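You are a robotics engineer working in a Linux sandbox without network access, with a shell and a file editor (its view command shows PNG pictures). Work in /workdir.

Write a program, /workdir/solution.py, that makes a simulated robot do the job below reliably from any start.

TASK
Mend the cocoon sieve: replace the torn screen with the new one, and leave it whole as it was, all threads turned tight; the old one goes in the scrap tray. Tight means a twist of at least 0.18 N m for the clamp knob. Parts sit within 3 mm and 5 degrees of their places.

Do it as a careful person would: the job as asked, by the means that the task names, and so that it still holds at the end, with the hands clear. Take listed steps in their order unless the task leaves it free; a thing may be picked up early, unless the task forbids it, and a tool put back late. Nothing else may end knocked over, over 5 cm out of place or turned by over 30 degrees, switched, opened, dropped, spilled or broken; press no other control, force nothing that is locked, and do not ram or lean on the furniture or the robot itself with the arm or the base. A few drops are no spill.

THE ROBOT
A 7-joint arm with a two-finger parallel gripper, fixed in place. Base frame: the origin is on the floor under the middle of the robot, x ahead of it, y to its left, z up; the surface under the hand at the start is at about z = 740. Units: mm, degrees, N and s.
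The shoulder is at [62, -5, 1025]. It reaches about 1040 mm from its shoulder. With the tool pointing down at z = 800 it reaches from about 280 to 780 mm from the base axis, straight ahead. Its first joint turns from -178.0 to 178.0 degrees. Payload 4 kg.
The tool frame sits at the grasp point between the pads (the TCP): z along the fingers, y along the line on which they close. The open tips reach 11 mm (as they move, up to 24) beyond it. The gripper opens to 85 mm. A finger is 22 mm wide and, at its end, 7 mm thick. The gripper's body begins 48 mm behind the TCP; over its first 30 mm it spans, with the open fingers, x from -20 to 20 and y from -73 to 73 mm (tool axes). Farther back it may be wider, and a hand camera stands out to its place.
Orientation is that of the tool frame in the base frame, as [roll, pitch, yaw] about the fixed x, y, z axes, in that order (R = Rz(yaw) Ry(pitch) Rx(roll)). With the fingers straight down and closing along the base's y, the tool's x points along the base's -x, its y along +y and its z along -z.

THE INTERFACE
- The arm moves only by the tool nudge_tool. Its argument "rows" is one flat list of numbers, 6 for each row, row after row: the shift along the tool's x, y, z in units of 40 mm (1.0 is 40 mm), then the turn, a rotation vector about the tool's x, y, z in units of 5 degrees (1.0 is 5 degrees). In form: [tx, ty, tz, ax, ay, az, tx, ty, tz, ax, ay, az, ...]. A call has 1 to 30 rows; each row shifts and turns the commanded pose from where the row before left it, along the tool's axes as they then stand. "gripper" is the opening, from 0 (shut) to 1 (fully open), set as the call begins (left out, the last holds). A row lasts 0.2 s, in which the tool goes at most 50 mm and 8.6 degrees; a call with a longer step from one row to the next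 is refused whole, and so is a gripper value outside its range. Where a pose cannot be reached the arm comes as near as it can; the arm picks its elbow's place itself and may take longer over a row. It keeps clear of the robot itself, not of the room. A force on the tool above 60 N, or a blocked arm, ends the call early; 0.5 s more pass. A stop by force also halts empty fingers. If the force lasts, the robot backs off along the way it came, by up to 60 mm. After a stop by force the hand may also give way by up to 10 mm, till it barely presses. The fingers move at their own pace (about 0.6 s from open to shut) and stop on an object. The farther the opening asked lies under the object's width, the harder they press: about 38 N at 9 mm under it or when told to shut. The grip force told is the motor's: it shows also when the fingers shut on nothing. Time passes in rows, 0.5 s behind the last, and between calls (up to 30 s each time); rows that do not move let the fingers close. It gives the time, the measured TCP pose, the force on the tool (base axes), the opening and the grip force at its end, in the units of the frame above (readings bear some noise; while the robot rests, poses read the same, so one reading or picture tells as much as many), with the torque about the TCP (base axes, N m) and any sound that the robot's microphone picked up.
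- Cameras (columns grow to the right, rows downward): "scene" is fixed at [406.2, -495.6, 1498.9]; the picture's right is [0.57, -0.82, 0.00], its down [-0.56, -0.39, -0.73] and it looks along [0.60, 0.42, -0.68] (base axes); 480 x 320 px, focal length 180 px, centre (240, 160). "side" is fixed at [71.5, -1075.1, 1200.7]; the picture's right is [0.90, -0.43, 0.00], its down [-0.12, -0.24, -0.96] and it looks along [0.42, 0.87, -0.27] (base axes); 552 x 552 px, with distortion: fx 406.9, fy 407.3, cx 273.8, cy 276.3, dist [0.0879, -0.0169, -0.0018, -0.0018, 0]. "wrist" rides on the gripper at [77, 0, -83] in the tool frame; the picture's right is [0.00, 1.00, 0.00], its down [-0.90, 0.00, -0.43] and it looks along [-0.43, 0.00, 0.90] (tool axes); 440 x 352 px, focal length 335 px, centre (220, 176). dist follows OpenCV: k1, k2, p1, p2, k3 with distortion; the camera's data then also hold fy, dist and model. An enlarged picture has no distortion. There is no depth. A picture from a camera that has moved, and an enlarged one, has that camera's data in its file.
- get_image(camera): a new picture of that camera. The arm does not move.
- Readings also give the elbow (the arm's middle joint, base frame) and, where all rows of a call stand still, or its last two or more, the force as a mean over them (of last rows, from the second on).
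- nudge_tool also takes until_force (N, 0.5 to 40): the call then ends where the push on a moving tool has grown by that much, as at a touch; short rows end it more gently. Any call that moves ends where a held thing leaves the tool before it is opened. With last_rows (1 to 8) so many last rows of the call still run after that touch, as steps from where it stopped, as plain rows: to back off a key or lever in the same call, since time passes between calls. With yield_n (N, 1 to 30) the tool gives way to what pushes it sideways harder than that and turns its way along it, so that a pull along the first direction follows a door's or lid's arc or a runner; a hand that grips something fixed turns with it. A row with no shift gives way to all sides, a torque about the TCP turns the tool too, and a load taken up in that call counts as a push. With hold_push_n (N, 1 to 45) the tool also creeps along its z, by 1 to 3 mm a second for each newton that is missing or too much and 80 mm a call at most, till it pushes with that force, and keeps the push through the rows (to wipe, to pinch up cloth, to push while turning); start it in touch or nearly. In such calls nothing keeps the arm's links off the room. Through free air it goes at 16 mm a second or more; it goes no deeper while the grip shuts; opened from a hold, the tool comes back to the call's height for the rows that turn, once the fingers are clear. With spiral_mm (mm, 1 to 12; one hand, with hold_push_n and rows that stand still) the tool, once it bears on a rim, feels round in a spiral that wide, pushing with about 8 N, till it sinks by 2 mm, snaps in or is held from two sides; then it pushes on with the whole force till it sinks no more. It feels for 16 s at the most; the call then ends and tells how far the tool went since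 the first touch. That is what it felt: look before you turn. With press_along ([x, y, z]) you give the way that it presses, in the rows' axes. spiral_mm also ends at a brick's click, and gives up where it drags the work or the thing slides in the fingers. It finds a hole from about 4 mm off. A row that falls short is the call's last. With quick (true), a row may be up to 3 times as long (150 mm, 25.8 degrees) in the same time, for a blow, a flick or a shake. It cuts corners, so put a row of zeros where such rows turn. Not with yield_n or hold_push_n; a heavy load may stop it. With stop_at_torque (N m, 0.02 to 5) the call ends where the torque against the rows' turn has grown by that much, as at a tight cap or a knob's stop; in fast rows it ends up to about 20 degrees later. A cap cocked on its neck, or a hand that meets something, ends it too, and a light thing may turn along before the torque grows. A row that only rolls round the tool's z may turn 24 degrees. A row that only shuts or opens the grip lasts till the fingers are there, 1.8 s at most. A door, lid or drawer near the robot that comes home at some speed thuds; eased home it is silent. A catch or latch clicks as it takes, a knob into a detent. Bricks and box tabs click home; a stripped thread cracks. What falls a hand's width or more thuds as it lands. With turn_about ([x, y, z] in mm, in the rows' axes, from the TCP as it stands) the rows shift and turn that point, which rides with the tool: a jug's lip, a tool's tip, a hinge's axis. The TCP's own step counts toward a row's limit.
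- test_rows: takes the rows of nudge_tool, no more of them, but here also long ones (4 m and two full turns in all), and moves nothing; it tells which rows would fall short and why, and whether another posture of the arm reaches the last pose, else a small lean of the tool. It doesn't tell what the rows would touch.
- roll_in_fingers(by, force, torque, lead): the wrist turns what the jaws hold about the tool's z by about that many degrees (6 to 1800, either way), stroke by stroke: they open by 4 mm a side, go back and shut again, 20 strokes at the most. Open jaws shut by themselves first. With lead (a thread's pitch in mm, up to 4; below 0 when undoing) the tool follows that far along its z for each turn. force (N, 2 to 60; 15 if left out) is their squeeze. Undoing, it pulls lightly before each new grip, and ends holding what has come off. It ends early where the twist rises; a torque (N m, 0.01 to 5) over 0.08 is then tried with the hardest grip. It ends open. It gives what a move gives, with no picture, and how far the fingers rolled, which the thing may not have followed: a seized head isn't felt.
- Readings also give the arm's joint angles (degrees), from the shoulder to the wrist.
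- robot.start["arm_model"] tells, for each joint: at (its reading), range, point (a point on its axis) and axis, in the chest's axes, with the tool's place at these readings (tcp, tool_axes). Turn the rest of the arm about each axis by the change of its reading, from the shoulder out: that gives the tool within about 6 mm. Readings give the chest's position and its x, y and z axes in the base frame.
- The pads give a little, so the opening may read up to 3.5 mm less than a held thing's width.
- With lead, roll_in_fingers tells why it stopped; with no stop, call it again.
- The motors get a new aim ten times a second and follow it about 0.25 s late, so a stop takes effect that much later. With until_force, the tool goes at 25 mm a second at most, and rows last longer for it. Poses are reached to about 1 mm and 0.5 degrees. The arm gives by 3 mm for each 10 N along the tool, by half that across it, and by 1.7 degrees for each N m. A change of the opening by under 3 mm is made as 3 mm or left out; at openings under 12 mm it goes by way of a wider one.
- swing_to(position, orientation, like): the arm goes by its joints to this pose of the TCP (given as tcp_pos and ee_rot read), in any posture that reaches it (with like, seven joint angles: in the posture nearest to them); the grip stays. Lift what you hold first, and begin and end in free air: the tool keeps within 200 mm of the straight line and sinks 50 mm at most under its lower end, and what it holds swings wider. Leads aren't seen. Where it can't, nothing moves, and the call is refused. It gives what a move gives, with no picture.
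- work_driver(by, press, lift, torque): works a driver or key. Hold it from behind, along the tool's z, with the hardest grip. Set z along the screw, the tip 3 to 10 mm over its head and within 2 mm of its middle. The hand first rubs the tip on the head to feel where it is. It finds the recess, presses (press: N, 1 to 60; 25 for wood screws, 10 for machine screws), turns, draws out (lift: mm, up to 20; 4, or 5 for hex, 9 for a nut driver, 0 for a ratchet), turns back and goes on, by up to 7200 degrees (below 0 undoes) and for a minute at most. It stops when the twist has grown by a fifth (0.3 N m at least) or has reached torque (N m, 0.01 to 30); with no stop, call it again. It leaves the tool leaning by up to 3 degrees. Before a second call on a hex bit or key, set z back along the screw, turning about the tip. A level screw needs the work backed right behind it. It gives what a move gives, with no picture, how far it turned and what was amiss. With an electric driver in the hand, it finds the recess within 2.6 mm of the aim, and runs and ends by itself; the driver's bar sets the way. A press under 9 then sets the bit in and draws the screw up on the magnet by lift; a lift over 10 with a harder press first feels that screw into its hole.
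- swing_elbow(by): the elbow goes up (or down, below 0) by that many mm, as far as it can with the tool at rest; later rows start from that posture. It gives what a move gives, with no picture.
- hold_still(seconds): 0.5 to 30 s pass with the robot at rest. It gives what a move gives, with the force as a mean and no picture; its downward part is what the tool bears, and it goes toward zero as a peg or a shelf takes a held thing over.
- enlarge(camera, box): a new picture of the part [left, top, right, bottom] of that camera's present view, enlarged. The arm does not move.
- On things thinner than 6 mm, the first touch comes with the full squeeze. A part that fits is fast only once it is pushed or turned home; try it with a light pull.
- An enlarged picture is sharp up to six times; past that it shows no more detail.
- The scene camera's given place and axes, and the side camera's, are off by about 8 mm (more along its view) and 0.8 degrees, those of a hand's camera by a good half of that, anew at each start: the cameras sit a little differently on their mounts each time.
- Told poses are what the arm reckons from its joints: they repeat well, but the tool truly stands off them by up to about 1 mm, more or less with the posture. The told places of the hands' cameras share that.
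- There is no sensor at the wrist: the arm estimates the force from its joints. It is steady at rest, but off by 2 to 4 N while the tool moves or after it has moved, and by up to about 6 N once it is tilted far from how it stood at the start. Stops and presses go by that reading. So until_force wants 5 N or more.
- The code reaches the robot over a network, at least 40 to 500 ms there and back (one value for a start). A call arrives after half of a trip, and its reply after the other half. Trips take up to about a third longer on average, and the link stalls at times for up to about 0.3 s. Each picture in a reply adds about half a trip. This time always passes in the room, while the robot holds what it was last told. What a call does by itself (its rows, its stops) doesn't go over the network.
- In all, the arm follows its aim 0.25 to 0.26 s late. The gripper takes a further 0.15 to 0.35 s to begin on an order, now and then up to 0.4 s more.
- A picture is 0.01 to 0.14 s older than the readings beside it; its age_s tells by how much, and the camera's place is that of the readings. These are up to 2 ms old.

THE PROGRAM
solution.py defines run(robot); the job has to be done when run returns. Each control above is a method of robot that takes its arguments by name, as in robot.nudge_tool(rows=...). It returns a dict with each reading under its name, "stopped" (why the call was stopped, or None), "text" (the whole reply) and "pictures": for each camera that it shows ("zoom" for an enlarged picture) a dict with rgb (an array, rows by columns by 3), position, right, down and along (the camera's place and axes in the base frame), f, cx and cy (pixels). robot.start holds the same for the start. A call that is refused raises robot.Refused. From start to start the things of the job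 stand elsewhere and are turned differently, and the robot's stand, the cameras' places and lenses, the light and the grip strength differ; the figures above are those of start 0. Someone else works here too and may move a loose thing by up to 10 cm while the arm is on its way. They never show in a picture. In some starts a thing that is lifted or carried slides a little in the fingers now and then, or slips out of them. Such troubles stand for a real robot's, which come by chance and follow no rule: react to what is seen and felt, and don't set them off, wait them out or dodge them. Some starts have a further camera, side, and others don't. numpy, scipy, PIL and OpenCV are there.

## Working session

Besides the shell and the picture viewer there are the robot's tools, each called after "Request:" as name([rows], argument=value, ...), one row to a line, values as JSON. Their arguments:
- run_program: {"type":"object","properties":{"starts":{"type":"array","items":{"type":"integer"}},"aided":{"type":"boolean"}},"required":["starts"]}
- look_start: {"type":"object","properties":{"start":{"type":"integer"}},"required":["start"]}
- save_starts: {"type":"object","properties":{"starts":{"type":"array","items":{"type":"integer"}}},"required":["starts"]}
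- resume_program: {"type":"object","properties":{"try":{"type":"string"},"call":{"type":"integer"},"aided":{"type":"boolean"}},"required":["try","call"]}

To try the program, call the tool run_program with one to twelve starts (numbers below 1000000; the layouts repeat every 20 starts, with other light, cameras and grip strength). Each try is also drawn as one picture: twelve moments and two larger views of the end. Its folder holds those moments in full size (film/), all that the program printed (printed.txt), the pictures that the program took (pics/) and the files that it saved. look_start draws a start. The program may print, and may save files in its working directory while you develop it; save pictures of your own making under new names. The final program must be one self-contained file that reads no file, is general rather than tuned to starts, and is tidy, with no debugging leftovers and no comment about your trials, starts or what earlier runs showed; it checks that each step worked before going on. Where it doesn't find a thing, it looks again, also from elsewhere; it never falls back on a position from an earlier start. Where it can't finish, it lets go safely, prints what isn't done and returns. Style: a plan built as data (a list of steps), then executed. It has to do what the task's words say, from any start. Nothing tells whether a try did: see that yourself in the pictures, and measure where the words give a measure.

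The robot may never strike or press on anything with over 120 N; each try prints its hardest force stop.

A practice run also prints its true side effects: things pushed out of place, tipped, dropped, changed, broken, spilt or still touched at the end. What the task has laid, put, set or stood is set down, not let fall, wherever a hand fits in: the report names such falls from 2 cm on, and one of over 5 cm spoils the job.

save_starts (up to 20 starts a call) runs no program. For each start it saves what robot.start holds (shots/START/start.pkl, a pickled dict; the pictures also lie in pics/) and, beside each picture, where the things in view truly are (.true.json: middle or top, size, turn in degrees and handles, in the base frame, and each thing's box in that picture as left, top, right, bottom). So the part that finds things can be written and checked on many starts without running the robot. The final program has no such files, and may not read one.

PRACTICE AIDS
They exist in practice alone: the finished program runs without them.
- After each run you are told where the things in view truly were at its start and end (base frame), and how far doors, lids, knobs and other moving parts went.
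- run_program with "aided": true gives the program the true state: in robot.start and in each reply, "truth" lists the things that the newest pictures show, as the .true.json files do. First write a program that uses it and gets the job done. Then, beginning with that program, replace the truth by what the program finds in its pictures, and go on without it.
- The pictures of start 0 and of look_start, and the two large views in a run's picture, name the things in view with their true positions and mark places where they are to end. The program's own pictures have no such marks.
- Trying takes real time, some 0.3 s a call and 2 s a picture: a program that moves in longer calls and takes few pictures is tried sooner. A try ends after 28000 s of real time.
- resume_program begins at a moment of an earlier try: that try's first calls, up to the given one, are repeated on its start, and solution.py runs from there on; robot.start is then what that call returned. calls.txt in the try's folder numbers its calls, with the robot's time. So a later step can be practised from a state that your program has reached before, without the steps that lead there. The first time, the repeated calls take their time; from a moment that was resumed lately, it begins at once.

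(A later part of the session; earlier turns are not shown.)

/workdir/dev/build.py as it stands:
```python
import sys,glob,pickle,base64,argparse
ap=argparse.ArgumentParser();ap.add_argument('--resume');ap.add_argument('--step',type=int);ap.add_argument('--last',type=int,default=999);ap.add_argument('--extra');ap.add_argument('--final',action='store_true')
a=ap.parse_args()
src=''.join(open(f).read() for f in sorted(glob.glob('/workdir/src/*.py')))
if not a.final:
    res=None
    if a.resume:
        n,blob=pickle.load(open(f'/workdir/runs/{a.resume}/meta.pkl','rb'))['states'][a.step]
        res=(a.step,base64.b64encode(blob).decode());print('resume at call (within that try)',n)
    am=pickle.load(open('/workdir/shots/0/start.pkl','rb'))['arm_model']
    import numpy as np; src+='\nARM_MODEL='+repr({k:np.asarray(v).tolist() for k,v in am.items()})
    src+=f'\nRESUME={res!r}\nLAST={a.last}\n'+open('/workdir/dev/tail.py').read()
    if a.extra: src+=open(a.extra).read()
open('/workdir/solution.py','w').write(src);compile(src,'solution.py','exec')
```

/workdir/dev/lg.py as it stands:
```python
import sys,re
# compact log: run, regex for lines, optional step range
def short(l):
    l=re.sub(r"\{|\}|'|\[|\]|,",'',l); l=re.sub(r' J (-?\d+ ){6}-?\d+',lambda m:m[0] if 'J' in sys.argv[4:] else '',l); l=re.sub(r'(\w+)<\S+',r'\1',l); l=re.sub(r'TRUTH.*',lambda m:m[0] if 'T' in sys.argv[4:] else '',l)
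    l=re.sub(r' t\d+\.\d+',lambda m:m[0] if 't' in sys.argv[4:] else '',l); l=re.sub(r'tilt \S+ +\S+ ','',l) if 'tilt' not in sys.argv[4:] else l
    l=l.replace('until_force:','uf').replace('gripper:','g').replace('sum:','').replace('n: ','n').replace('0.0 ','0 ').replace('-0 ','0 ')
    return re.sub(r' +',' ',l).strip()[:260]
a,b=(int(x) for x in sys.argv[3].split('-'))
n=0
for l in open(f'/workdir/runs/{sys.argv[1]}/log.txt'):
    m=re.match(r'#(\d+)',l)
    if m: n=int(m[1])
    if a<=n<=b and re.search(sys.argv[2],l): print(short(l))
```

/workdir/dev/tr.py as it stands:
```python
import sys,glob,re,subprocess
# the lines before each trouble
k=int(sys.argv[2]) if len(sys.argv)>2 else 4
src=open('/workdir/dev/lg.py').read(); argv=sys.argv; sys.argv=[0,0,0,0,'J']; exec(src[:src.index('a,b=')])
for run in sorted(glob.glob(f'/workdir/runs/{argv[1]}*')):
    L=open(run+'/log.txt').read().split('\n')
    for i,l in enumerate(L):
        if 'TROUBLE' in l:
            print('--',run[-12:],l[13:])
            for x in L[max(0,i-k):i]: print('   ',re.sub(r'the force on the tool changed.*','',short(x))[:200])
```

```bash
cd /workdir; python3 dev/lg.py 040_start96 '.' 0-22 T | cut -c1-190;  python3 dev/lg.py 040_start96 '^X|TROU|centre|check_hold slid|slip_on.*6.0' 23-222 T | cut -c1-190
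```

```text
#1 travel n4 -5.9 -116.5 1.8 0.1 0.2 0.3 649.7 -91.4 942.3 -179.5 -0.1 -14.4 F -1.7 1.6 -1.0 M -0.21 -0.09 0.05 w 8.1
err 0.2 -0.06 1.71 0.45 -0.26 0.01
#2 slip_on uf 6.0 n8 -0.2 0.1 31.7 -0.5 -0.1 0 649.0 -91.6 930.5 -179.8 0.1 -14.5 F -0.1 1.9 0.3 M -0.25 0 0.05 w 8.1 STOP stopped in row 5: the force on the tool changed by as much as was a
err -0.5 -0.26 19.91 0.21 0.01 -0.09
!!!! TROUBLE the green screen has slid in the fingers
X trouble the green screen has slid in the fingers
#3 free_hand g 0 n1 0 0 0 0 0 0 649.1 -92.0 931.3 -179.8 0.1 -14.5 F -0.1 1.8 0.2 M -0.16 0.01 0.08 w 8.1
#4 free_hand uf 20 n3 0 0 -13.8 0 0 0 648.4 -90.7 944.2 -179.8 0.1 -14.5 F -0.1 -0.8 -0.5 M 0.19 0.14 0.06 w 8.1
#5 travel n12 -32.9 281.6 126.1 -0.2 0 -15.0 577.7 -369.4 819.8 179.7 -0.2 0.5 F 0 0 0.4 M 0.11 0.14 -0.03 w 8.1
#6 set_down uf 6.0 n9 -1.6 -0.8 44.2 0.3 -0.2 0 576.6 -369.0 782.3 180 0.7 0.6 F -0.1 0.1 0.5 M 0.01 0.17 0.07 w 8.1 STOP stopped in row 9: the force on the tool changed by as much as was as
#7 let_go g 24 n1 0 0 0 0 0 0 576.7 -369.2 782.7 -179.7 0.3 0.6 F -0.1 0.1 1.2 M -0.15 0.23 0.03 w 24.5
#8 let_go n2 -0.2 -0.2 -30 0 0 0 577.0 -369.4 813.2 -179.7 0.2 0.7 F -1.0 -0.8 -0.2 M 0.11 -0.06 -0.07 w 24.5
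#9 travel g 24 n10 -92.1 -1.3 -29.5 -0.3 0.2 0 485.3 -369.1 842.4 179.9 0.1 0.7 F 0.5 0.4 1.6 M 0.03 0.09 -0.1 w 24.5
#10 pic0 look TRUTH sieve pan 620 -126.0 809.0 166.0 0; new screen 621.0 -127.0 795.0 166.0 0; green screen 559.0 -420 751.0 -179.0 0; yellow screen 402.0 -264.0 751.0 -179.0 0; clamp frame 
spot green screen 558.35 -419.65 762.1 yaw 0.68 s 0.39
fit green screen 558.56 -420.06 762.14 yaw 0.89 tilt 0. -0. q 0.94
#11 travel g 24 n1 0.9 1.8 -0.5 0.2 0 -0.3 485.3 -371.1 843.6 179.9 0 0.7 F -1.2 -0.3 0 M 0.05 -0.03 0.05 w 24.5
#12 pic1 look
spot green screen 558.91 -419.7 762.14 yaw 0.89 s 0.40
fit green screen 558.65 -420.56 762.3 yaw 0.73 q 0.95
#13 reach_for n5 91.0 -0.8 50.4 0.2 0 -0.1 576.5 -368.9 792.9 -179.9 0.2 1.1 F -1.0 -0.4 0.1 M 0.04 -0.03 0.06 w 24.5
#14 reach_for uf 6.0 n7 -0.5 0.4 19.8 -0.1 0.2 0.4 575.7 -369.3 773.0 -179.7 -0.1 0.8 F 0.6 0.7 0.9 M 0.05 0.15 0.07 w 24.5
#15 clasp g 0 n1 0 0 0 0 0 0 575.5 -369.3 774.0 -179.8 -0.1 0.8 F 1.1 1.0 1.4 M -0.1 0.5 0.04 w 8.1
#16 lift uf 8 n6 0.1 -0.1 -30 0 0 0 575.9 -369.1 803.4 -179.7 -0.1 0.8 F -0.3 0.4 -0.9 M -0.06 0.12 -0.06 w 8.1
#17 travel n9 34.2 -167.3 -141.2 -0.3 -0.1 15.0 625.4 -204.2 945.1 179.9 -0.2 -14.2 F -0.5 -0.3 -2.2 M 0.05 -0.08 0.12 w 8.1
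#18 pic2 look TRUTH green screen 596.0 -249.0 922.0 166.0 0; scrap tray 712.0 170 757.0 -103.0 0
fit green screen 595.58 -249.17 933.14 yaw -14.28 q 0.82
fit green screen 595.58 -249.18 933.13 yaw -14.28 q 0.82
check_hold slid 0.51 0.07 -1.17 -0. -0. 0.
#19 pic3 look TRUTH green screen 596.0 -250 922.0 166.0 0
spot new screen 621.33 -129.13 806.1 yaw -14.23 s 0.69
fit new screen 621.11 -128.03 806.03 yaw -14.10 tilt 0. -0.01 q 0.95
#20 travel n3 -5.2 -114.9 2.8 0.1 -0.2 -0.2 648.8 -91.9 941.7 179.9 0.3 -14.1 F -1.0 0.8 -1.2 M -0.01 -0.05 0.06 w 8.1
err 0.51 -0.28 -0.4 -0.03 0.31 0.01
#21 slip_on uf 6.0 n8 -0.5 -0.2 29.6 0.1 0.3 0 648.1 -91.9 912.5 -179.7 -0.1 -14.2 F 0.2 0.2 1.0 M -0.04 0.21 0.1 w 8.1 STOP stopped in row 8: the force on the tool changed by as much as was
err -0.19 -0.28 0.4 0.27 -0.17 -0.09
#22 slip_on n1 0.1 -0.4 -14.6 -0.3 -0.1 -0.1 648.2 -91.4 926.5 179.6 -0.1 -14.2 F -1.6 1.1 -0.1 M -0.13 -0.08 0.03 w 8.1
err -0.09 0.22 -0.6 -0.41 -0. -0.1
#23 pic4 look TRUTH green screen 619.0 -137.0 904.0 166.0 1
check_hold slid 0.57 0.19 -0.59 -0. -0.01 0.04
#24 wiggle_down uf 20 n30 1.0 -7.6 15.7 0.4 -0.2 -0.1 650.7 -82.9 911.7 -179.8 0.3 -14.1 F -2.9 3.9 0.3 M -0.11 0.14 0.19 w 8.1
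#25 wiggle_down uf 20 n30 -0.6 -2.5 2.6 0 0 0 650.9 -82.7 908.8 180 0.4 -14.1 F -3.8 -0.8 -0.7 M 0.08 -0.02 -0.02 w 8.1
#26 wiggle_down uf 20 n4 0.1 1.3 3.9 0 0 0 650.7 -82.5 905.2 -179.9 0.3 -14.1 F -1.7 1.3 1.4 M 0.15 0.15 0.02 w 8.1
#27 slip_on n3 0 3.5 0 0 0 0 650.7 -82.7 905.3 -179.6 0.3 -14.0 F -1.5 4.9 1.8 M 0.21 0.1 -0.03 w 8.1
#31 slip_on n1 2.7 -1.5 0 0 0 0 650.9 -81.4 905.2 -179.9 0.3 -13.9 F -0.5 -0.2 0.3 M 0.06 0.05 0.14 w 8.1
centre -0.8 -1.53 play 3.0 res 0.87 -0.15
#34 slip_on uf 12 n15 0.9 0.9 56.4 0 -0.1 -0.1 650.6 -81.9 840.1 -180 -0.2 -14.2 F -0.6 0.6 5.2 M -0.05 0.44 0.12 w 8.1
check_hold slid -0.07 -0.02 -0.54 -0. -0.03 0.09
#49 slip_on uf 6.0 n8 0.4 0.4 29.9 0 0.1 0.2 649.4 -91.9 912.0 179.8 0 -14.1 F 1.4 -0.5 3.0 M 0.17 0.67 0.19 w 8.1
#51 pic9 look TRUTH yellow screen 618.0 -136.0 902.0 165.0 0
check_hold slid -0.03 0.31 -0.27 -0. -0.05 -0.02
centre -0.56 -1.42 play 3.1 res 0.58 -0.21
#60 wiggle_down uf 20 n30 -1.0 1.4 6.3 0 0.3 0.3 650 -82.3 898.1 179.9 -0.3 -14.3 F 0.2 0.4 -0.7 M 0.05 0.14 0.1 w 8.1
#61 wiggle_down uf 20 n25 0.4 -1.2 3.8 0 0 0 650.2 -80.6 894.5 179.9 -0.2 -14.3 F -0.8 0.7 0.7 M 0.04 0.02 0.13 w 8.1
```

```bash
cd /workdir && python3 dev/build.py; cp -r src src_041
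```

```text
(no output)
```

Request:
run_program(starts=[200,201,202,203,204,205,206,207,209,210,211,214], aided=true)

```text
start 200: the program ran to its end; ended at 1535 s after 379 calls; force stops 0; side effects: none; picture: runs/041_start200/film.png
truly, at the start (base frame, mm): sieve pan middle [373.0, 46.0, 809.0], turned -151.0 degrees; new screen middle [642.0, -361.0, 751.0], turned -86.0 degrees; green screen middle [373.0, 46.0, 817.0], turned -151.0 degrees; yellow screen middle [373.0, 46.0, 839.0], turned -151.0 degrees; clamp frame middle [373.0, 46.0, 858.0], turned -151.0 degrees; clamp knob middle [454.0, 92.0, 873.0], turned -151.0 degrees; clamp knob middle [292.0, 1.0, 873.0], turned -151.0 degrees; torn screen middle [373.0, 46.0, 795.0], turned -151.0 degrees; scrap tray top [626.0, 6.0, 744.0], turned -99.0 degrees
truly, at the end (base frame, mm): sieve pan middle [374.0, 46.0, 809.0], turned -151.0 degrees; new screen middle [374.0, 46.0, 795.0], turned -151.0 degrees; green screen middle [373.0, 47.0, 817.0], turned -151.0 degrees; yellow screen middle [374.0, 47.0, 839.0], turned -151.0 degrees; clamp frame middle [373.0, 46.0, 858.0], turned -151.0 degrees; clamp knob middle [455.0, 92.0, 873.0], turned 34.0 degrees; clamp knob middle [293.0, 0.0, 873.0], turned -79.0 degrees; torn screen middle [626.0, 5.0, 755.0], turned -99.0 degrees; scrap tray top [626.0, 6.0, 744.0], turned -99.0 degrees; scrap tray middle [626.0, 6.0, 757.0], turned -99.0 degrees
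DONE

start 201: the program ran to its end; ended at 1474 s after 406 calls; force stops 0; side effects: none; picture: runs/041_start201/film.png
truly, at the start (base frame, mm): sieve pan middle [663.0, -157.0, 809.0], turned 173.0 degrees; new screen middle [738.0, -347.0, 751.0], turned -85.0 degrees; green screen middle [663.0, -157.0, 817.0], turned 173.0 degrees; yellow screen middle [663.0, -157.0, 839.0], turned 173.0 degrees; clamp frame middle [663.0, -157.0, 858.0], turned 173.0 degrees; clamp knob middle [755.0, -169.0, 873.0], turned 173.0 degrees; clamp knob middle [570.0, -145.0, 873.0], turned 173.0 degrees; torn screen middle [663.0, -157.0, 795.0], turned 173.0 degrees; scrap tray top [715.0, 128.0, 744.0], turned -85.0 degrees
truly, at the end (base frame, mm): sieve pan middle [663.0, -155.0, 809.0], turned 173.0 degrees; new screen middle [662.0, -156.0, 795.0], turned 172.0 degrees; green screen middle [662.0, -156.0, 817.0], turned 172.0 degrees; yellow screen middle [663.0, -155.0, 839.0], turned 172.0 degrees; clamp frame middle [662.0, -156.0, 858.0], turned 172.0 degrees; clamp knob middle [755.0, -168.0, 873.0], turned -126.0 degrees; clamp knob middle [570.0, -143.0, 873.0], turned -138.0 degrees; torn screen middle [716.0, 127.0, 755.0], turned -85.0 degrees; scrap tray top [715.0, 128.0, 744.0], turned -85.0 degrees; scrap tray middle [715.0, 128.0, 757.0], turned -85.0 degrees
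DONE

start 202: the program ran to its end; ended at 1543 s after 381 calls; force stops 0; side effects: none; picture: runs/041_start202/film.png
truly, at the start (base frame, mm): sieve pan middle [543.0, -275.0, 809.0], turned -164.0 degrees; new screen middle [745.0, -567.0, 751.0], turned -98.0 degrees; green screen middle [543.0, -275.0, 817.0], turned -164.0 degrees; yellow screen middle [543.0, -275.0, 839.0], turned -164.0 degrees; clamp frame middle [543.0, -275.0, 858.0], turned -164.0 degrees; clamp knob middle [632.0, -249.0, 873.0], turned -164.0 degrees; clamp knob middle [453.0, -300.0, 873.0], turned -164.0 degrees; torn screen middle [543.0, -275.0, 795.0], turned -164.0 degrees; scrap tray top [653.0, 71.0, 744.0], turned -108.0 degrees; scrap tray middle [653.0, 71.0, 757.0], turned -108.0 degrees
truly, at the end (base frame, mm): sieve pan middle [543.0, -273.0, 809.0], turned -164.0 degrees; new screen middle [542.0, -274.0, 795.0], turned -165.0 degrees; green screen middle [543.0, -273.0, 817.0], turned -164.0 degrees; yellow screen middle [543.0, -273.0, 839.0], turned -164.0 degrees; clamp frame middle [542.0, -274.0, 858.0], turned -164.0 degrees; clamp knob middle [632.0, -249.0, 873.0], turned -97.0 degrees; clamp knob middle [453.0, -298.0, 873.0], turned -150.0 degrees; torn screen middle [653.0, 71.0, 755.0], turned -107.0 degrees
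DONE

start 203: the program ran to its end; ended at 1567 s after 428 calls; force stops 0; side effects: none; picture: runs/041_start203/film.png
truly, at the start (base frame, mm): sieve pan middle [464.0, -22.0, 809.0], turned -177.0 degrees; new screen middle [698.0, -537.0, 751.0], turned -90.0 degrees; green screen middle [464.0, -22.0, 817.0], turned -177.0 degrees; yellow screen middle [464.0, -22.0, 839.0], turned -177.0 degrees; clamp frame middle [464.0, -22.0, 858.0], turned -177.0 degrees; clamp knob middle [557.0, -17.0, 873.0], turned -177.0 degrees; clamp knob middle [371.0, -27.0, 873.0], turned -177.0 degrees; torn screen middle [464.0, -22.0, 795.0], turned -177.0 degrees; scrap tray top [710.0, -4.0, 744.0], turned -86.0 degrees
truly, at the end (base frame, mm): sieve pan middle [464.0, -22.0, 809.0], turned -177.0 degrees; new screen middle [463.0, -23.0, 795.0], turned -177.0 degrees; green screen middle [465.0, -22.0, 817.0], turned -177.0 degrees; yellow screen middle [464.0, -21.0, 839.0], turned -177.0 degrees; clamp frame middle [463.0, -21.0, 858.0], turned -178.0 degrees; clamp knob middle [557.0, -17.0, 873.0], turned -113.0 degrees; clamp knob middle [371.0, -26.0, 873.0], turned 75.0 degrees; torn screen middle [711.0, -6.0, 755.0], turned -87.0 degrees; scrap tray top [710.0, -4.0, 744.0], turned -86.0 degrees
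DONE

start 204: the program ran to its end; ended at 1630 s after 410 calls; force stops 0; side effects: none; picture: runs/041_start204/film.png
truly, at the start (base frame, mm): sieve pan middle [552.0, 131.0, 809.0], turned 170.0 degrees; new screen middle [739.0, -338.0, 751.0], turned -103.0 degrees; green screen middle [552.0, 131.0, 817.0], turned 170.0 degrees; yellow screen middle [552.0, 131.0, 839.0], turned 170.0 degrees; clamp frame middle [552.0, 131.0, 858.0], turned 170.0 degrees; clamp knob middle [644.0, 116.0, 873.0], turned 170.0 degrees; clamp knob middle [461.0, 147.0, 873.0], turned 170.0 degrees; torn screen middle [552.0, 131.0, 795.0], turned 170.0 degrees; scrap tray top [782.0, 130.0, 744.0], turned -90.0 degrees
truly, at the end (base frame, mm): sieve pan middle [553.0, 131.0, 809.0], turned 170.0 degrees; new screen middle [552.0, 131.0, 795.0], turned 170.0 degrees; green screen middle [553.0, 131.0, 817.0], turned 170.0 degrees; yellow screen middle [553.0, 132.0, 839.0], turned 170.0 degrees; clamp frame middle [552.0, 132.0, 858.0], turned 170.0 degrees; clamp knob middle [644.0, 115.0, 873.0], turned -140.0 degrees; clamp knob middle [461.0, 148.0, 873.0], turned 115.0 degrees; torn screen middle [783.0, 130.0, 755.0], turned -90.0 degrees; scrap tray top [782.0, 130.0, 744.0], turned -90.0 degrees; scrap tray middle [782.0, 130.0, 757.0], turned -90.0 degrees
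Trouble: the clamp frame has slid in the fingers.
DONE

start 205: the program ran to its end; ended at 1724 s after 432 calls; force stops 0; side effects: none; picture: runs/041_start205/film.png
truly, at the start (base frame, mm): sieve pan middle [460.0, -119.0, 809.0], turned -172.0 degrees; new screen middle [693.0, -477.0, 751.0], turned -91.0 degrees; green screen middle [460.0, -119.0, 817.0], turned -172.0 degrees; yellow screen middle [460.0, -119.0, 839.0], turned -172.0 degrees; clamp frame middle [460.0, -119.0, 858.0], turned -172.0 degrees; clamp knob middle [552.0, -107.0, 873.0], turned -172.0 degrees; clamp knob middle [368.0, -132.0, 873.0], turned -172.0 degrees; torn screen middle [460.0, -119.0, 795.0], turned -172.0 degrees; scrap tray top [683.0, -14.0, 744.0], turned -89.0 degrees; scrap tray middle [683.0, -14.0, 757.0], turned -89.0 degrees
truly, at the end (base frame, mm): sieve pan middle [460.0, -119.0, 809.0], turned -173.0 degrees; new screen middle [459.0, -120.0, 795.0], turned -173.0 degrees; green screen middle [460.0, -119.0, 817.0], turned -173.0 degrees; yellow screen middle [461.0, -119.0, 839.0], turned -173.0 degrees; clamp frame middle [459.0, -118.0, 858.0], turned -173.0 degrees; clamp knob middle [552.0, -108.0, 873.0], turned -146.0 degrees; clamp knob middle [368.0, -131.0, 873.0], turned 71.0 degrees; torn screen middle [684.0, -14.0, 755.0], turned -88.0 degrees; scrap tray top [683.0, -14.0, 744.0], turned -89.0 degrees; scrap tray middle [683.0, -14.0, 757.0], turned -89.0 degrees
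Trouble: the fingers missed the green screen.
DONE

start 206: the program ran to its end; ended at 1564 s after 421 calls; force stops 0; side effects: none; picture: runs/041_start206/film.png
truly, at the start (base frame, mm): sieve pan middle [494.0, -147.0, 809.0], turned -147.0 degrees; new screen middle [768.0, -472.0, 751.0], turned -91.0 degrees; green screen middle [494.0, -147.0, 817.0], turned -147.0 degrees; yellow screen middle [494.0, -147.0, 839.0], turned -147.0 degrees; clamp frame middle [494.0, -147.0, 858.0], turned -147.0 degrees; clamp knob middle [572.0, -97.0, 873.0], turned -147.0 degrees; clamp knob middle [415.0, -198.0, 873.0], turned -147.0 degrees; torn screen middle [494.0, -147.0, 795.0], turned -147.0 degrees; scrap tray top [755.0, 32.0, 744.0], turned -105.0 degrees; scrap tray middle [755.0, 32.0, 757.0], turned -105.0 degrees
truly, at the end (base frame, mm): sieve pan middle [493.0, -146.0, 809.0], turned -148.0 degrees; new screen middle [494.0, -146.0, 795.0], turned -148.0 degrees; green screen middle [493.0, -146.0, 817.0], turned -148.0 degrees; yellow screen middle [493.0, -146.0, 839.0], turned -148.0 degrees; clamp frame middle [493.0, -147.0, 858.0], turned -148.0 degrees; clamp knob middle [572.0, -96.0, 873.0], turned -82.0 degrees; clamp knob middle [415.0, -195.0, 873.0], turned -82.0 degrees; torn screen middle [757.0, 31.0, 755.0], turned -104.0 degrees; scrap tray top [755.0, 32.0, 744.0], turned -105.0 degrees
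Trouble: the fingers missed the new screen.
DONE

start 207: the program ran to its end; ended at 1550 s after 429 calls; force stops 0; side effects: none; picture: runs/041_start207/film.png
truly, at the start (base frame, mm): sieve pan middle [563.0, 51.0, 809.0], turned -171.0 degrees; new screen middle [814.0, -463.0, 751.0], turned -97.0 degrees; green screen middle [563.0, 51.0, 817.0], turned -171.0 degrees; yellow screen middle [563.0, 51.0, 839.0], turned -171.0 degrees; clamp frame middle [563.0, 51.0, 858.0], turned -171.0 degrees; clamp knob middle [655.0, 66.0, 873.0], turned -171.0 degrees; clamp knob middle [471.0, 37.0, 873.0], turned -171.0 degrees; torn screen middle [563.0, 51.0, 795.0], turned -171.0 degrees; scrap tray top [800.0, 102.0, 744.0], turned -86.0 degrees
truly, at the end (base frame, mm): sieve pan middle [564.0, 51.0, 809.0], turned -171.0 degrees; new screen middle [564.0, 51.0, 795.0], turned -171.0 degrees; green screen middle [564.0, 51.0, 817.0], turned -172.0 degrees; yellow screen middle [564.0, 52.0, 839.0], turned -171.0 degrees; clamp frame middle [563.0, 52.0, 858.0], turned -171.0 degrees; clamp knob middle [656.0, 66.0, 873.0], turned 5.0 degrees; clamp knob middle [472.0, 37.0, 873.0], turned -111.0 degrees; torn screen middle [801.0, 101.0, 755.0], turned -86.0 degrees; scrap tray top [800.0, 102.0, 744.0], turned -86.0 degrees; scrap tray middle [800.0, 102.0, 757.0], turned -86.0 degrees
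Trouble: the fingers missed the new screen.
Trouble: the yellow screen has slid in the fingers.
DONE

start 209: the program ran to its end; ended at 1585 s after 395 calls; force stops 0; side effects: none; picture: runs/041_start209/film.png
truly, at the start (base frame, mm): sieve pan middle [438.0, 36.0, 809.0], turned -144.0 degrees; new screen middle [724.0, -408.0, 751.0], turned -93.0 degrees; green screen middle [438.0, 36.0, 817.0], turned -144.0 degrees; yellow screen middle [438.0, 36.0, 839.0], turned -144.0 degrees; clamp frame middle [438.0, 36.0, 858.0], turned -144.0 degrees; clamp knob middle [513.0, 91.0, 873.0], turned -144.0 degrees; clamp knob middle [363.0, -19.0, 873.0], turned -144.0 degrees; torn screen middle [438.0, 36.0, 795.0], turned -144.0 degrees; scrap tray top [710.0, 148.0, 744.0], turned -86.0 degrees
truly, at the end (base frame, mm): sieve pan middle [438.0, 36.0, 809.0], turned -144.0 degrees; new screen middle [438.0, 35.0, 795.0], turned -144.0 degrees; green screen middle [438.0, 36.0, 817.0], turned -144.0 degrees; yellow screen middle [438.0, 37.0, 839.0], turned -144.0 degrees; clamp frame middle [437.0, 36.0, 858.0], turned -144.0 degrees; clamp knob middle [513.0, 91.0, 873.0], turned -105.0 degrees; clamp knob middle [363.0, -19.0, 873.0], turned 93.0 degrees; torn screen middle [712.0, 148.0, 755.0], turned -86.0 degrees; scrap tray top [710.0, 148.0, 744.0], turned -86.0 degrees
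DONE

start 210: the program ran to its end; ended at 1650 s after 425 calls; force stops 0; side effects: none; picture: runs/041_start210/film.png
truly, at the start (base frame, mm): sieve pan middle [544.0, -287.0, 809.0], turned 135.0 degrees; new screen middle [625.0, -535.0, 751.0], turned -85.0 degrees; green screen middle [544.0, -287.0, 817.0], turned 135.0 degrees; yellow screen middle [544.0, -287.0, 839.0], turned 135.0 degrees; clamp frame middle [544.0, -287.0, 858.0], turned 135.0 degrees; clamp knob middle [609.0, -353.0, 873.0], turned 135.0 degrees; clamp knob middle [478.0, -221.0, 873.0], turned 135.0 degrees; torn screen middle [544.0, -287.0, 795.0], turned 135.0 degrees; scrap tray top [618.0, 53.0, 744.0], turned -100.0 degrees; scrap tray middle [618.0, 53.0, 757.0], turned -100.0 degrees; small clay pot middle [785.0, 230.0, 768.0], turned -90.0 degrees
truly, at the end (base frame, mm): sieve pan middle [544.0, -287.0, 809.0], turned 135.0 degrees; new screen middle [544.0, -287.0, 795.0], turned 135.0 degrees; green screen middle [544.0, -287.0, 817.0], turned 135.0 degrees; yellow screen middle [544.0, -287.0, 839.0], turned 135.0 degrees; clamp frame middle [544.0, -287.0, 858.0], turned 135.0 degrees; clamp knob middle [609.0, -353.0, 873.0], turned -102.0 degrees; clamp knob middle [478.0, -221.0, 873.0], turned 84.0 degrees; torn screen middle [618.0, 53.0, 755.0], turned -100.0 degrees; scrap tray top [618.0, 53.0, 744.0], turned -100.0 degrees; scrap tray middle [618.0, 53.0, 757.0], turned -100.0 degrees; aerator leaflet middle [889.0, -65.0, 873.0], turned -90.0 degrees
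Trouble: the arm fell short of its goal.
DONE

start 211: the program ran to its end; ended at 1837 s after 542 calls; force stops 0; side effects: none; picture: runs/041_start211/film.png
truly, at the start (base frame, mm): sieve pan middle [690.0, -298.0, 809.0], turned 177.0 degrees; new screen middle [846.0, -588.0, 751.0], turned -98.0 degrees; green screen middle [690.0, -298.0, 817.0], turned 177.0 degrees; yellow screen middle [690.0, -298.0, 839.0], turned 177.0 degrees; clamp frame middle [690.0, -298.0, 858.0], turned 177.0 degrees; clamp knob middle [783.0, -303.0, 873.0], turned 177.0 degrees; clamp knob middle [597.0, -292.0, 873.0], turned 177.0 degrees; torn screen middle [690.0, -298.0, 795.0], turned 177.0 degrees; scrap tray top [740.0, -1.0, 744.0], turned -111.0 degrees
truly, at the end (base frame, mm): sieve pan middle [690.0, -298.0, 809.0], turned 176.0 degrees; new screen middle [691.0, -298.0, 795.0], turned 176.0 degrees; green screen middle [690.0, -297.0, 817.0], turned 176.0 degrees; yellow screen middle [691.0, -298.0, 839.0], turned 176.0 degrees; clamp frame middle [689.0, -298.0, 858.0], turned 176.0 degrees; clamp knob middle [783.0, -304.0, 873.0], turned -138.0 degrees; clamp knob middle [597.0, -291.0, 873.0], turned -133.0 degrees; torn screen middle [740.0, 0.0, 755.0], turned -110.0 degrees; scrap tray top [740.0, -1.0, 744.0], turned -111.0 degrees; scrap tray middle [740.0, -1.0, 757.0], turned -111.0 degrees
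Trouble: the green screen has slid in the fingers.
Trouble: the first clamp knob has slid in the fingers.
DONE

start 214: the program ran to its end; ended at 1649 s after 415 calls; force stops 0; side effects: none; picture: runs/041_start214/film.png
truly, at the start (base frame, mm): sieve pan middle [536.0, -262.0, 809.0], turned 152.0 degrees; new screen middle [644.0, -510.0, 751.0], turned -81.0 degrees; green screen middle [536.0, -262.0, 817.0], turned 152.0 degrees; yellow screen middle [536.0, -262.0, 839.0], turned 152.0 degrees; clamp frame middle [536.0, -262.0, 858.0], turned 152.0 degrees; clamp knob middle [618.0, -305.0, 873.0], turned 152.0 degrees; clamp knob middle [453.0, -219.0, 873.0], turned 152.0 degrees; torn screen middle [536.0, -262.0, 795.0], turned 152.0 degrees; scrap tray top [648.0, 35.0, 744.0], turned -84.0 degrees; scrap tray middle [648.0, 35.0, 757.0], turned -84.0 degrees
truly, at the end (base frame, mm): sieve pan middle [536.0, -262.0, 809.0], turned 153.0 degrees; new screen middle [536.0, -263.0, 795.0], turned 153.0 degrees; green screen middle [536.0, -262.0, 817.0], turned 153.0 degrees; yellow screen middle [536.0, -263.0, 839.0], turned 153.0 degrees; clamp frame middle [535.0, -262.0, 858.0], turned 153.0 degrees; clamp knob middle [618.0, -305.0, 873.0], turned -75.0 degrees; clamp knob middle [453.0, -219.0, 873.0], turned -176.0 degrees; torn screen middle [649.0, 35.0, 755.0], turned 96.0 degrees; scrap tray top [648.0, 35.0, 744.0], turned -84.0 degrees; scrap tray middle [648.0, 35.0, 757.0], turned -84.0 degrees
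Trouble: the fingers met something on the way to the yellow screen.
DONE
```

```bash
cd /workdir && ls && wc -l src/*.py && python3 dev/tr.py 041_start210 6
```

```text
dev
m_scene0.png
m_scene1.png
m_side0.png
m_side1.png
mont.py
pics
runs
shots
solution.py
src
src_036
src_041
start0
summ.py
v.png
   69 src/a_head.py
  102 src/b_parts.py
  208 src/c_eye.py
  173 src/d_arm.py
   68 src/e_grasp.py
  241 src/f_bench.py
  411 src/g_job.py
 1272 total
-- 041_start210 the arm fell short of its goal
    #151 travel g 85 n13 79.2 -17.5 -200 -16.2 25.2 71.4 583.9 49.5 1057.6 -179.9 -25.5 5.6 F -0.3 -0.7 -0.3 M 0.06 0.02 0.2 w 85.3 J -22 16 -36 94 15 48 -12
    #152 pic33 look
    spot scrap tray 618.49 53.71 773.93 yaw 79.58 s 0.90
    fit scrap tray 617.78 53.32 773.67 yaw 79.56 q 1.00
    ==== step 11 after call 152 put_on new screen
    #153 travel g 24 n23 -488.3 220.9 136.4 19.5 -25.7 -86.8 431.9 -605.9 847.5 -179.8 0.2 95.1 F -0.3 0.9 1.1 M -0.24 -0.27 0.08 w 23.5 J -64 74 -41 20 39 91 146
```

```bash
cd /workdir && cat src/a_head.py src/b_parts.py src/c_eye.py
```

```text
"""Mend the cocoon sieve: swap its torn screen for the new one and clamp it up again.

Lengths are in mm and angles in degrees. Poses are 4 x 4 matrices in the base frame.
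A part's own frame sits in the middle of its top face, with x along its length.
"""
from contextlib import suppress
from dataclasses import dataclass
from functools import cached_property
from typing import Callable

import cv2
import numpy as np
from scipy.optimize import least_squares
from scipy.spatial.transform import Rotation

inv = np.linalg.inv
norm = np.linalg.norm


class Trouble(Exception):
    """A step did not work."""


# ---------------------------------------------------------------- geometry

def shift(x=0.0, y=0.0, z=0.0):
    pose = np.eye(4)
    pose[:3, 3] = x, y, z
    return pose


def turn(axis, angle):
    pose = np.eye(4)
    pose[:3, :3] = Rotation.from_euler(axis, angle, degrees=True).as_matrix()
    return pose


def flat(x, y, z, yaw):
    return shift(x, y, z) @ turn("z", yaw)


def nudged(change):
    """The pose for a shift and a rotation vector."""
    pose = shift(*change[:3])
    pose[:3, :3] = Rotation.from_rotvec(change[3:], degrees=True).as_matrix()
    return pose


def change_of(pose):
    """The shift and the rotation vector of a pose."""
    return np.r_[pose[:3, 3], Rotation.from_matrix(pose[:3, :3]).as_rotvec(degrees=True)]


def carry(pose, points):
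    return np.asarray(points, float) @ pose[:3, :3].T + pose[:3, 3]


def yaw_of(pose):
    return np.degrees(np.arctan2(pose[1, 0], pose[0, 0]))


def wrap(angle, period=360.0):
    return (angle + period / 2) % period - period / 2


def grid(*axes):
    return np.stack(np.meshgrid(*axes, indexing="ij"), -1)


# ---------------------------------------------------------------- the parts

TABLE = 740.0
BODY_X, BODY_Y, WALL = 80.0, 55.0, 8.0      # half length, half width and wall of a screen
LUG_X, LUG_Y = 104.0, 14.0
STUD_X, HOLE_R = 93.0, 3.75
STUD_TOP, STUD_PIN = 138.0, 12.0            # heights count from the table; a stud ends in a thinner, threaded pin
PAN_TOP, PAN_WALL, PLATE_X, PLATE_Y = 44.0, 4.0, 107.0, 59.0
KNOB_R, KNOB_RIM = 14.0, 9.0                # radius and thickness of a knob's knurled disc
TRAY_X, TRAY_Y, TRAY_FLOOR = 135.0, 85.0, 4.0


def line(start, end, spacing=3.0):
    """Rows of x, y and the normal to the right of the way along a straight edge."""
    start, way = np.array(start, float), np.subtract(end, start)
    length = norm(way)
    along = np.linspace(1.5, length - 1.5, max(2, int(length / spacing)))[:, None]
    return np.c_[start + along * way / length, np.tile([way[1], -way[0]] / length, (len(along), 1))]


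def circle(x, radius, count, outward=1.0):
    angle = np.linspace(0, 2 * np.pi, count, endpoint=False)
    ray = np.c_[np.cos(angle), np.sin(angle)]
    return np.c_[radius * ray + [x, 0], outward * ray]


def both_ends(*edges):
    half = np.vstack(edges)
    return np.vstack([half, -half])


def box_edges(x, y, corner):
    return both_ends(line((x, corner - y), (x, y - corner)), line((x - corner, y), (corner - x, y)))


def inner_edges(wall):
    x, y = BODY_X - wall, BODY_Y - wall
    return both_ends(line((-x, y), (x, y)), line((x, y), (x, -y), 2))


def ring_edges(corner=6.0):
    return np.vstack([inner_edges(WALL), both_ends(
        line((BODY_X - corner, BODY_Y), (corner - BODY_X, BODY_Y)),
        line((BODY_X, corner - BODY_Y), (BODY_X, -LUG_Y), 2), line((BODY_X, LUG_Y), (BODY_X, BODY_Y - corner), 2),
        line((BODY_X, -LUG_Y), (LUG_X, -LUG_Y), 2), line((LUG_X, LUG_Y), (BODY_X, LUG_Y), 2),
        line((LUG_X, -LUG_Y), (LUG_X, LUG_Y), 2), circle(STUD_X, HOLE_R, 12, -1.0))])


@dataclass(frozen=True, eq=False)
class Part:
    name: str
    height: float
    tint: Callable          # how much a colour is the part's own, with the table as (1, 1, 1)
    contrast: float         # the least by which its tint stands out from what is round it
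    edges: np.ndarray
    boxes: list             # what it fills: half lengths, half widths and the heights of their tops
    least_score: float = 0.5    # the share of its outline that has to show in a look over the table
    tolerance: float = 1.0      # pixels by which an edge may be off in a close look

    @cached_property
    def half(self):
        return tuple(np.max(self.boxes, 0)[:2])


def ring(name, height, tint, contrast):
    return Part(name, height, tint, contrast, ring_edges(), [(BODY_X, BODY_Y, 0), (LUG_X, LUG_Y, 0)], 0.4)


def knob(name):
    return Part(name, 15.0, red, 0.2, circle(0, KNOB_R + 0.2, 48), [(KNOB_R, KNOB_R, 0)])    # the knurl stands out a little


def red(r, g, b):
    return r - np.maximum(g, b)


def dark(r, g, b):
    return 1 - np.minimum((r + g + b) / 3, 1.1)


FRAME = ring("clamp frame", 16.0, lambda r, g, b: np.minimum(np.minimum(r, g), b), 0.12)
YELLOW = ring("yellow screen", 22.0, lambda r, g, b: np.minimum(r, g) - b, 0.15)
GREEN = ring("green screen", 22.0, lambda r, g, b: g - np.maximum(r, b), 0.1)
TORN = ring("torn screen", 22.0, lambda r, g, b: b - r, 0.1)
NEW = ring("new screen", 22.0, lambda r, g, b: b - r, 0.15)
KNOBS = knob("first clamp knob"), knob("second clamp knob")
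PAN = Part("sieve pan", PAN_TOP, lambda r, g, b: (r + g + b) / 3, 0.25, inner_edges(PAN_WALL), [(PLATE_X, PLATE_Y, 0)])
PLATE = Part("sieve pan", 4.0, dark, 0.15, box_edges(PLATE_X, PLATE_Y, 8), PAN.boxes, 0.6)
TRAY = Part("scrap tray", 35.0, dark, 0.2, box_edges(TRAY_X, TRAY_Y, 15), [(TRAY_X, TRAY_Y, 0)], tolerance=2.0)
KNOB_PAIR = Part("sieve", 15.0, red, 0.3, both_ends(circle(STUD_X, KNOB_R, 32)),
                 [(BODY_X, BODY_Y, 0), (PLATE_X, LUG_Y, 0), (PLATE_X, PLATE_Y, 1 - STUD_TOP)], 0.56)
SCREENS = TORN, GREEN, YELLOW, FRAME        # as they are stacked, from the pan up


def seat_height(part):
    """Height over the table of a part's top face in the finished sieve."""
    if part is PLATE:
        return part.height
    count = {PAN: 0, NEW: 1, TORN: 1, GREEN: 2, YELLOW: 3}.get(part, 4)
    return PAN_TOP + sum(one.height for one in SCREENS[:count]) + part.height * (part in (*KNOBS, KNOB_PAIR))


# ---------------------------------------------------------------- seeing

MOUNT = shift(77.0, 0.0, -82.6) @ turn("y", -25.5) @ turn("z", 90)     # the wrist camera, as told


def tip_reach(opening):
    """How far the finger tips stand beyond the TCP."""
    return np.interp(opening, [0, 25, 45, 65, 85], [24.0, 23.5, 21.5, 17.5, 11.0])


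class View:
    """A picture of the wrist camera, with the pose of the tool that it was taken from."""

    def __init__(self, eye, picture, opening):
        self.eye, self.opening = eye, opening
        self.rgb = np.asarray(picture["rgb"], np.float32)
        self.focal, self.centre = picture["f"], np.array([picture["cx"], picture["cy"]]) - 0.5
        told = shift(*picture["position"])
        told[:3, :3] = Rotation.from_matrix(np.c_[picture["right"], picture["down"], picture["along"]]).as_matrix()
        self.tool = told @ inv(MOUNT)
        self.mask_fingers()

    def mask_fingers(self):
        self.open = np.ones(self.rgb.shape[:2], np.uint8)
        gap, tip = self.opening / 2 - 3, tip_reach(self.opening) + 4
        finger = np.array([(x, y, z) for x in (-15, 15) for y, z in
                           ((gap, tip), (gap + 14, tip), (gap + 28, -12), (gap, -30))])
        knuckle = np.array([(x, y, z) for x in (-20, 20) for y, z in
                            ((gap, -15), (gap + 30, -15), (76, -48), (0, -48))])
        for side in (-1, 1):
            for piece in (finger, knuckle):
                self.cover(carry(self.tool, piece * [1, side, 1]))

    @property
    def camera(self):
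        return self.tool @ self.eye.mount

    def project(self, points, camera=None):
        local = carry(inv(self.camera if camera is None else camera), points)
        return self.centre + self.focal * local[..., :2] / np.maximum(local[..., 2:], 5.0)

    def cover(self, corners):
        """Rule out what lies behind a convex body."""
        hull = cv2.convexHull(np.clip(self.project(corners), -2e4, 2e4).astype(np.int32))
        cv2.fillConvexPoly(self.open, hull, 0)

    def cover_part(self, part, pose):
        for x, y, _ in part.boxes:
            self.cover(carry(pose, grid([-x - 1, x + 1], [-y - 1, y + 1], [0, -part.height]).reshape(-1, 3)))

    def colours(self):
        return self.rgb / self.eye.table_colour

    def tint(self, part):
        return part.tint(*np.moveaxis(self.colours(), -1, 0)).astype(np.float32)

    def sample(self, image, pixels):
        """The image at these pixels, and which of them can be seen."""
        pixels = np.clip(pixels, -1e4, 1e4).astype(np.float32)
        return (cv2.remap(image, pixels, None, cv2.INTER_LINEAR, borderMode=cv2.BORDER_REPLICATE),
                cv2.remap(self.open, pixels, None, cv2.INTER_NEAREST) > 0)


@dataclass
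class Edges:
    """Points of a part's outline, and where a view shows them."""
    view: View
    points: np.ndarray
    pixels: np.ndarray
    normals: np.ndarray
    weights: np.ndarray     # how much each point says about the part's x and y
    sought: np.ndarray      # the same, summed over all points in view

    def misses(self, pose, camera=None):
        shown = self.view.project(carry(pose, self.points), camera)
        return np.sum((shown - self.pixels) * self.normals, 1)


def trace(view, image, pose, points, outward, span, least):
    """Seek the steepest fall of the image across each point's edge, within span pixels."""
    at = view.project(carry(pose, points))
    tangent = view.project(carry(pose, points + np.cross([0, 0, 1], outward))) - at
    tangent /= norm(tangent, axis=1, keepdims=True) + 1e-9
    normal = tangent[:, ::-1] * [1, -1]
    normal *= np.sign(np.sum(normal * (view.project(carry(pose, points + outward)) - at), 1))[:, None]
    steps = np.arange(-np.ceil(span) - 1.5, np.ceil(span) + 1.6, 0.5)
    profile, seen = 0, True
    for aside in (-1, 0, 1):
        values, shown = view.sample(image, (at + aside * tangent)[:, None] + steps[:, None] * normal[:, None])
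        profile, seen = profile + values / 3, seen & shown.all(1)
    fall, steps = profile[:, :-4] - profile[:, 4:], steps[2:-2]
    best = 1 + np.argmax((fall * (1 - 0.4 * (steps / (span + 0.5)) ** 2))[:, 1:-1], 1)
    before, peak, after = (fall[np.arange(len(best)), best + k] for k in (-1, 0, 1))
    offset = steps[best] + 0.25 * np.clip((after - before) / np.maximum(2 * peak - before - after, 1e-6), -1, 1)
    good = seen & (peak > least)
    weights = outward[:, :2] ** 2
    return Edges(view, points[good], (at + offset[:, None] * normal)[good], normal[good],
                 weights[good], weights[seen].sum(0))


def trace_part(view, part, pose, span):
    """Trace a part's top face, but for edges that a sliver of its side blurs, or else its silhouette."""
    points, outward = (np.pad(half, ((0, 0), (0, 1))) for half in np.hsplit(part.edges, 2))
    ray = carry(inv(pose), view.camera[:3, 3]) - points
    side = np.sum(ray * outward, 1) * part.height * view.focal / np.sum(ray * ray, 1)
    image, clear = view.tint(part), side > min(span, 3) + 1
    if part in KNOBS:
        points[side > 0, 2] = -KNOB_RIM
        image, clear = image / (view.colours()[..., 0] + 0.1), np.isfinite(side)
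    elif part is TRAY:
        points[side > 0, 2] = -part.height
        clear = np.isfinite(side)
    elif part is FRAME:         # the white frame does not stand out from the mesh within it
        clear |= (side < 0.5) & (np.sum(points * outward, 1) > 0)
    elif part is not PAN:       # the pan's rim stands out from its shaded walls alone
        clear |= side < 0.5
    return trace(view, image, pose, points[clear], outward[clear], span, 0.25 * part.contrast)


def softened(misses, scale=0.5):
    """Residuals whose squares sum to a loss that shrugs off outliers."""
    return np.sign(misses) * np.sqrt(np.log1p((misses / scale) ** 2))


class Eye:
    """Finds parts in wrist pictures."""

    def __init__(self):
        self.mount = MOUNT
        self.table_colour = np.full(3, 150, np.float32)

    def plan_view(self, views, image_of, places, height):
        """The pictures laid onto a level plane: the mean image at these places, and where it is known."""
        points = np.dstack([places, np.full(places.shape[:2], height)])
        total, weight = 0, 0
        for view in views:
            values, seen = view.sample(image_of(view), view.project(points))
            share = seen / np.sum((points - view.camera[:3, 3]) ** 2, -1) ** 3 * 1e16
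            total, weight = total + np.atleast_3d(values) * share[..., None], weight + share
        return np.squeeze(total / np.maximum(weight, 1e-9)[..., None]), weight > 0

    def spot(self, part, views, height, places, yaws, penalty=0.0):
        """Search these places and yaws. Returns the best pose and the share of its outline that shows."""
        cell = places[1, 0, 0] - places[0, 0, 0]
        image, known = self.plan_view(views, lambda view: view.tint(part), places, height)
        image = cv2.GaussianBlur(image.astype(np.float32), (0, 0), 1.5 / cell)
        known = cv2.erode(known.astype(np.uint8), np.ones((5, 5), np.uint8))
        slope = [known * 6 / cell * one for one in np.gradient(image)]
        middle = int(norm(part.half) / cell) + 2
        best = -np.inf, None, 0.0
        for yaw in yaws:
            axes = turn("z", yaw)[:2, :2]
            cells = tuple(np.round(part.edges[:, :2] @ axes.T / cell).astype(int).T + middle)
            score = 0
            for axis, normals in zip(axes.T, part.edges[:, 2:].T):
                outline = np.zeros((2 * middle + 1,) * 2, np.float32)
                np.add.at(outline, cells, -normals / abs(part.edges[:, 2:]).sum())
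                step = np.clip((axis[0] * slope[0] + axis[1] * slope[1]) / part.contrast, -1, 1)
                score = score + cv2.filter2D(step.astype(np.float32), -1, outline, borderType=cv2.BORDER_CONSTANT)
            score = cv2.GaussianBlur(score, (0, 0), 0.7)
            merit = score - penalty
            if merit.max() > best[0]:
                at = np.unravel_index(merit.argmax(), merit.shape)
                best = merit[at], flat(*places[at], height, yaw), score[at]
        return best[1:]

    def fit(self, part, views, pose, give, spans=(7, 4, 2, 1.5)):
        """Refine a pose by the edges. give is how far it may be off in each of its six ways.

        Returns the pose and the share of the outline in view that agrees with it,
        lengthwise or across, whichever is less.
        """
        change = np.zeros(6)
        for span in spans:
            found = [trace_part(view, part, pose @ nudged(change * give), span) for view in views]

            def residuals(trial):
                placed = pose @ nudged(trial * give)
                return np.concatenate([softened(edges.misses(placed), span / 3) for edges in found] + [trial])

            change = least_squares(residuals, change, x_scale=1 / np.maximum(give, 0.05), max_nfev=15).x
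        pose = pose @ nudged(change * give)
        agreeing = sum(edges.weights[abs(edges.misses(pose)) < part.tolerance].sum(0) for edges in found)
        return pose, min(agreeing / np.maximum(sum(edges.sought for edges in found), len(part.edges) / 40))

    def calibrate(self, views, poses, height):
        """Work out the camera's true mount from views all round the clamp frame.

        poses holds the frame's pose as each view shows it alone. Returns its true pose.
        """
        give = np.r_[5, 5, 5, 0.5, 0.5, 0.5, 20, 20, 0.3, 0, 0, 5, np.tile([0.3, 0.3, 0.3, 0.04, 0.04, 0.04], len(views))]
        first = flat(*poses[0][:2, 3], height, yaw_of(poses[0]))
        found = [trace_part(view, FRAME, pose, 1.5) for view, pose in zip(views, poses)]

        def residuals(trial):
            mount, frame, *slack = map(nudged, (trial * give).reshape(-1, 6))
            return np.concatenate([
                softened(edges.misses(first @ frame, edges.view.tool @ play @ MOUNT @ mount), scale) * 0.6
                for edges, play in zip(found, slack)] + [trial])

        change = np.zeros(len(give))
        for scale in (30.0, 3.0, 0.5):
            change = least_squares(residuals, change, max_nfev=25).x
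        mount, frame = (change * give).reshape(-1, 6)[:2]
        self.mount = MOUNT @ nudged(mount)
        return first @ nudged(frame)
```

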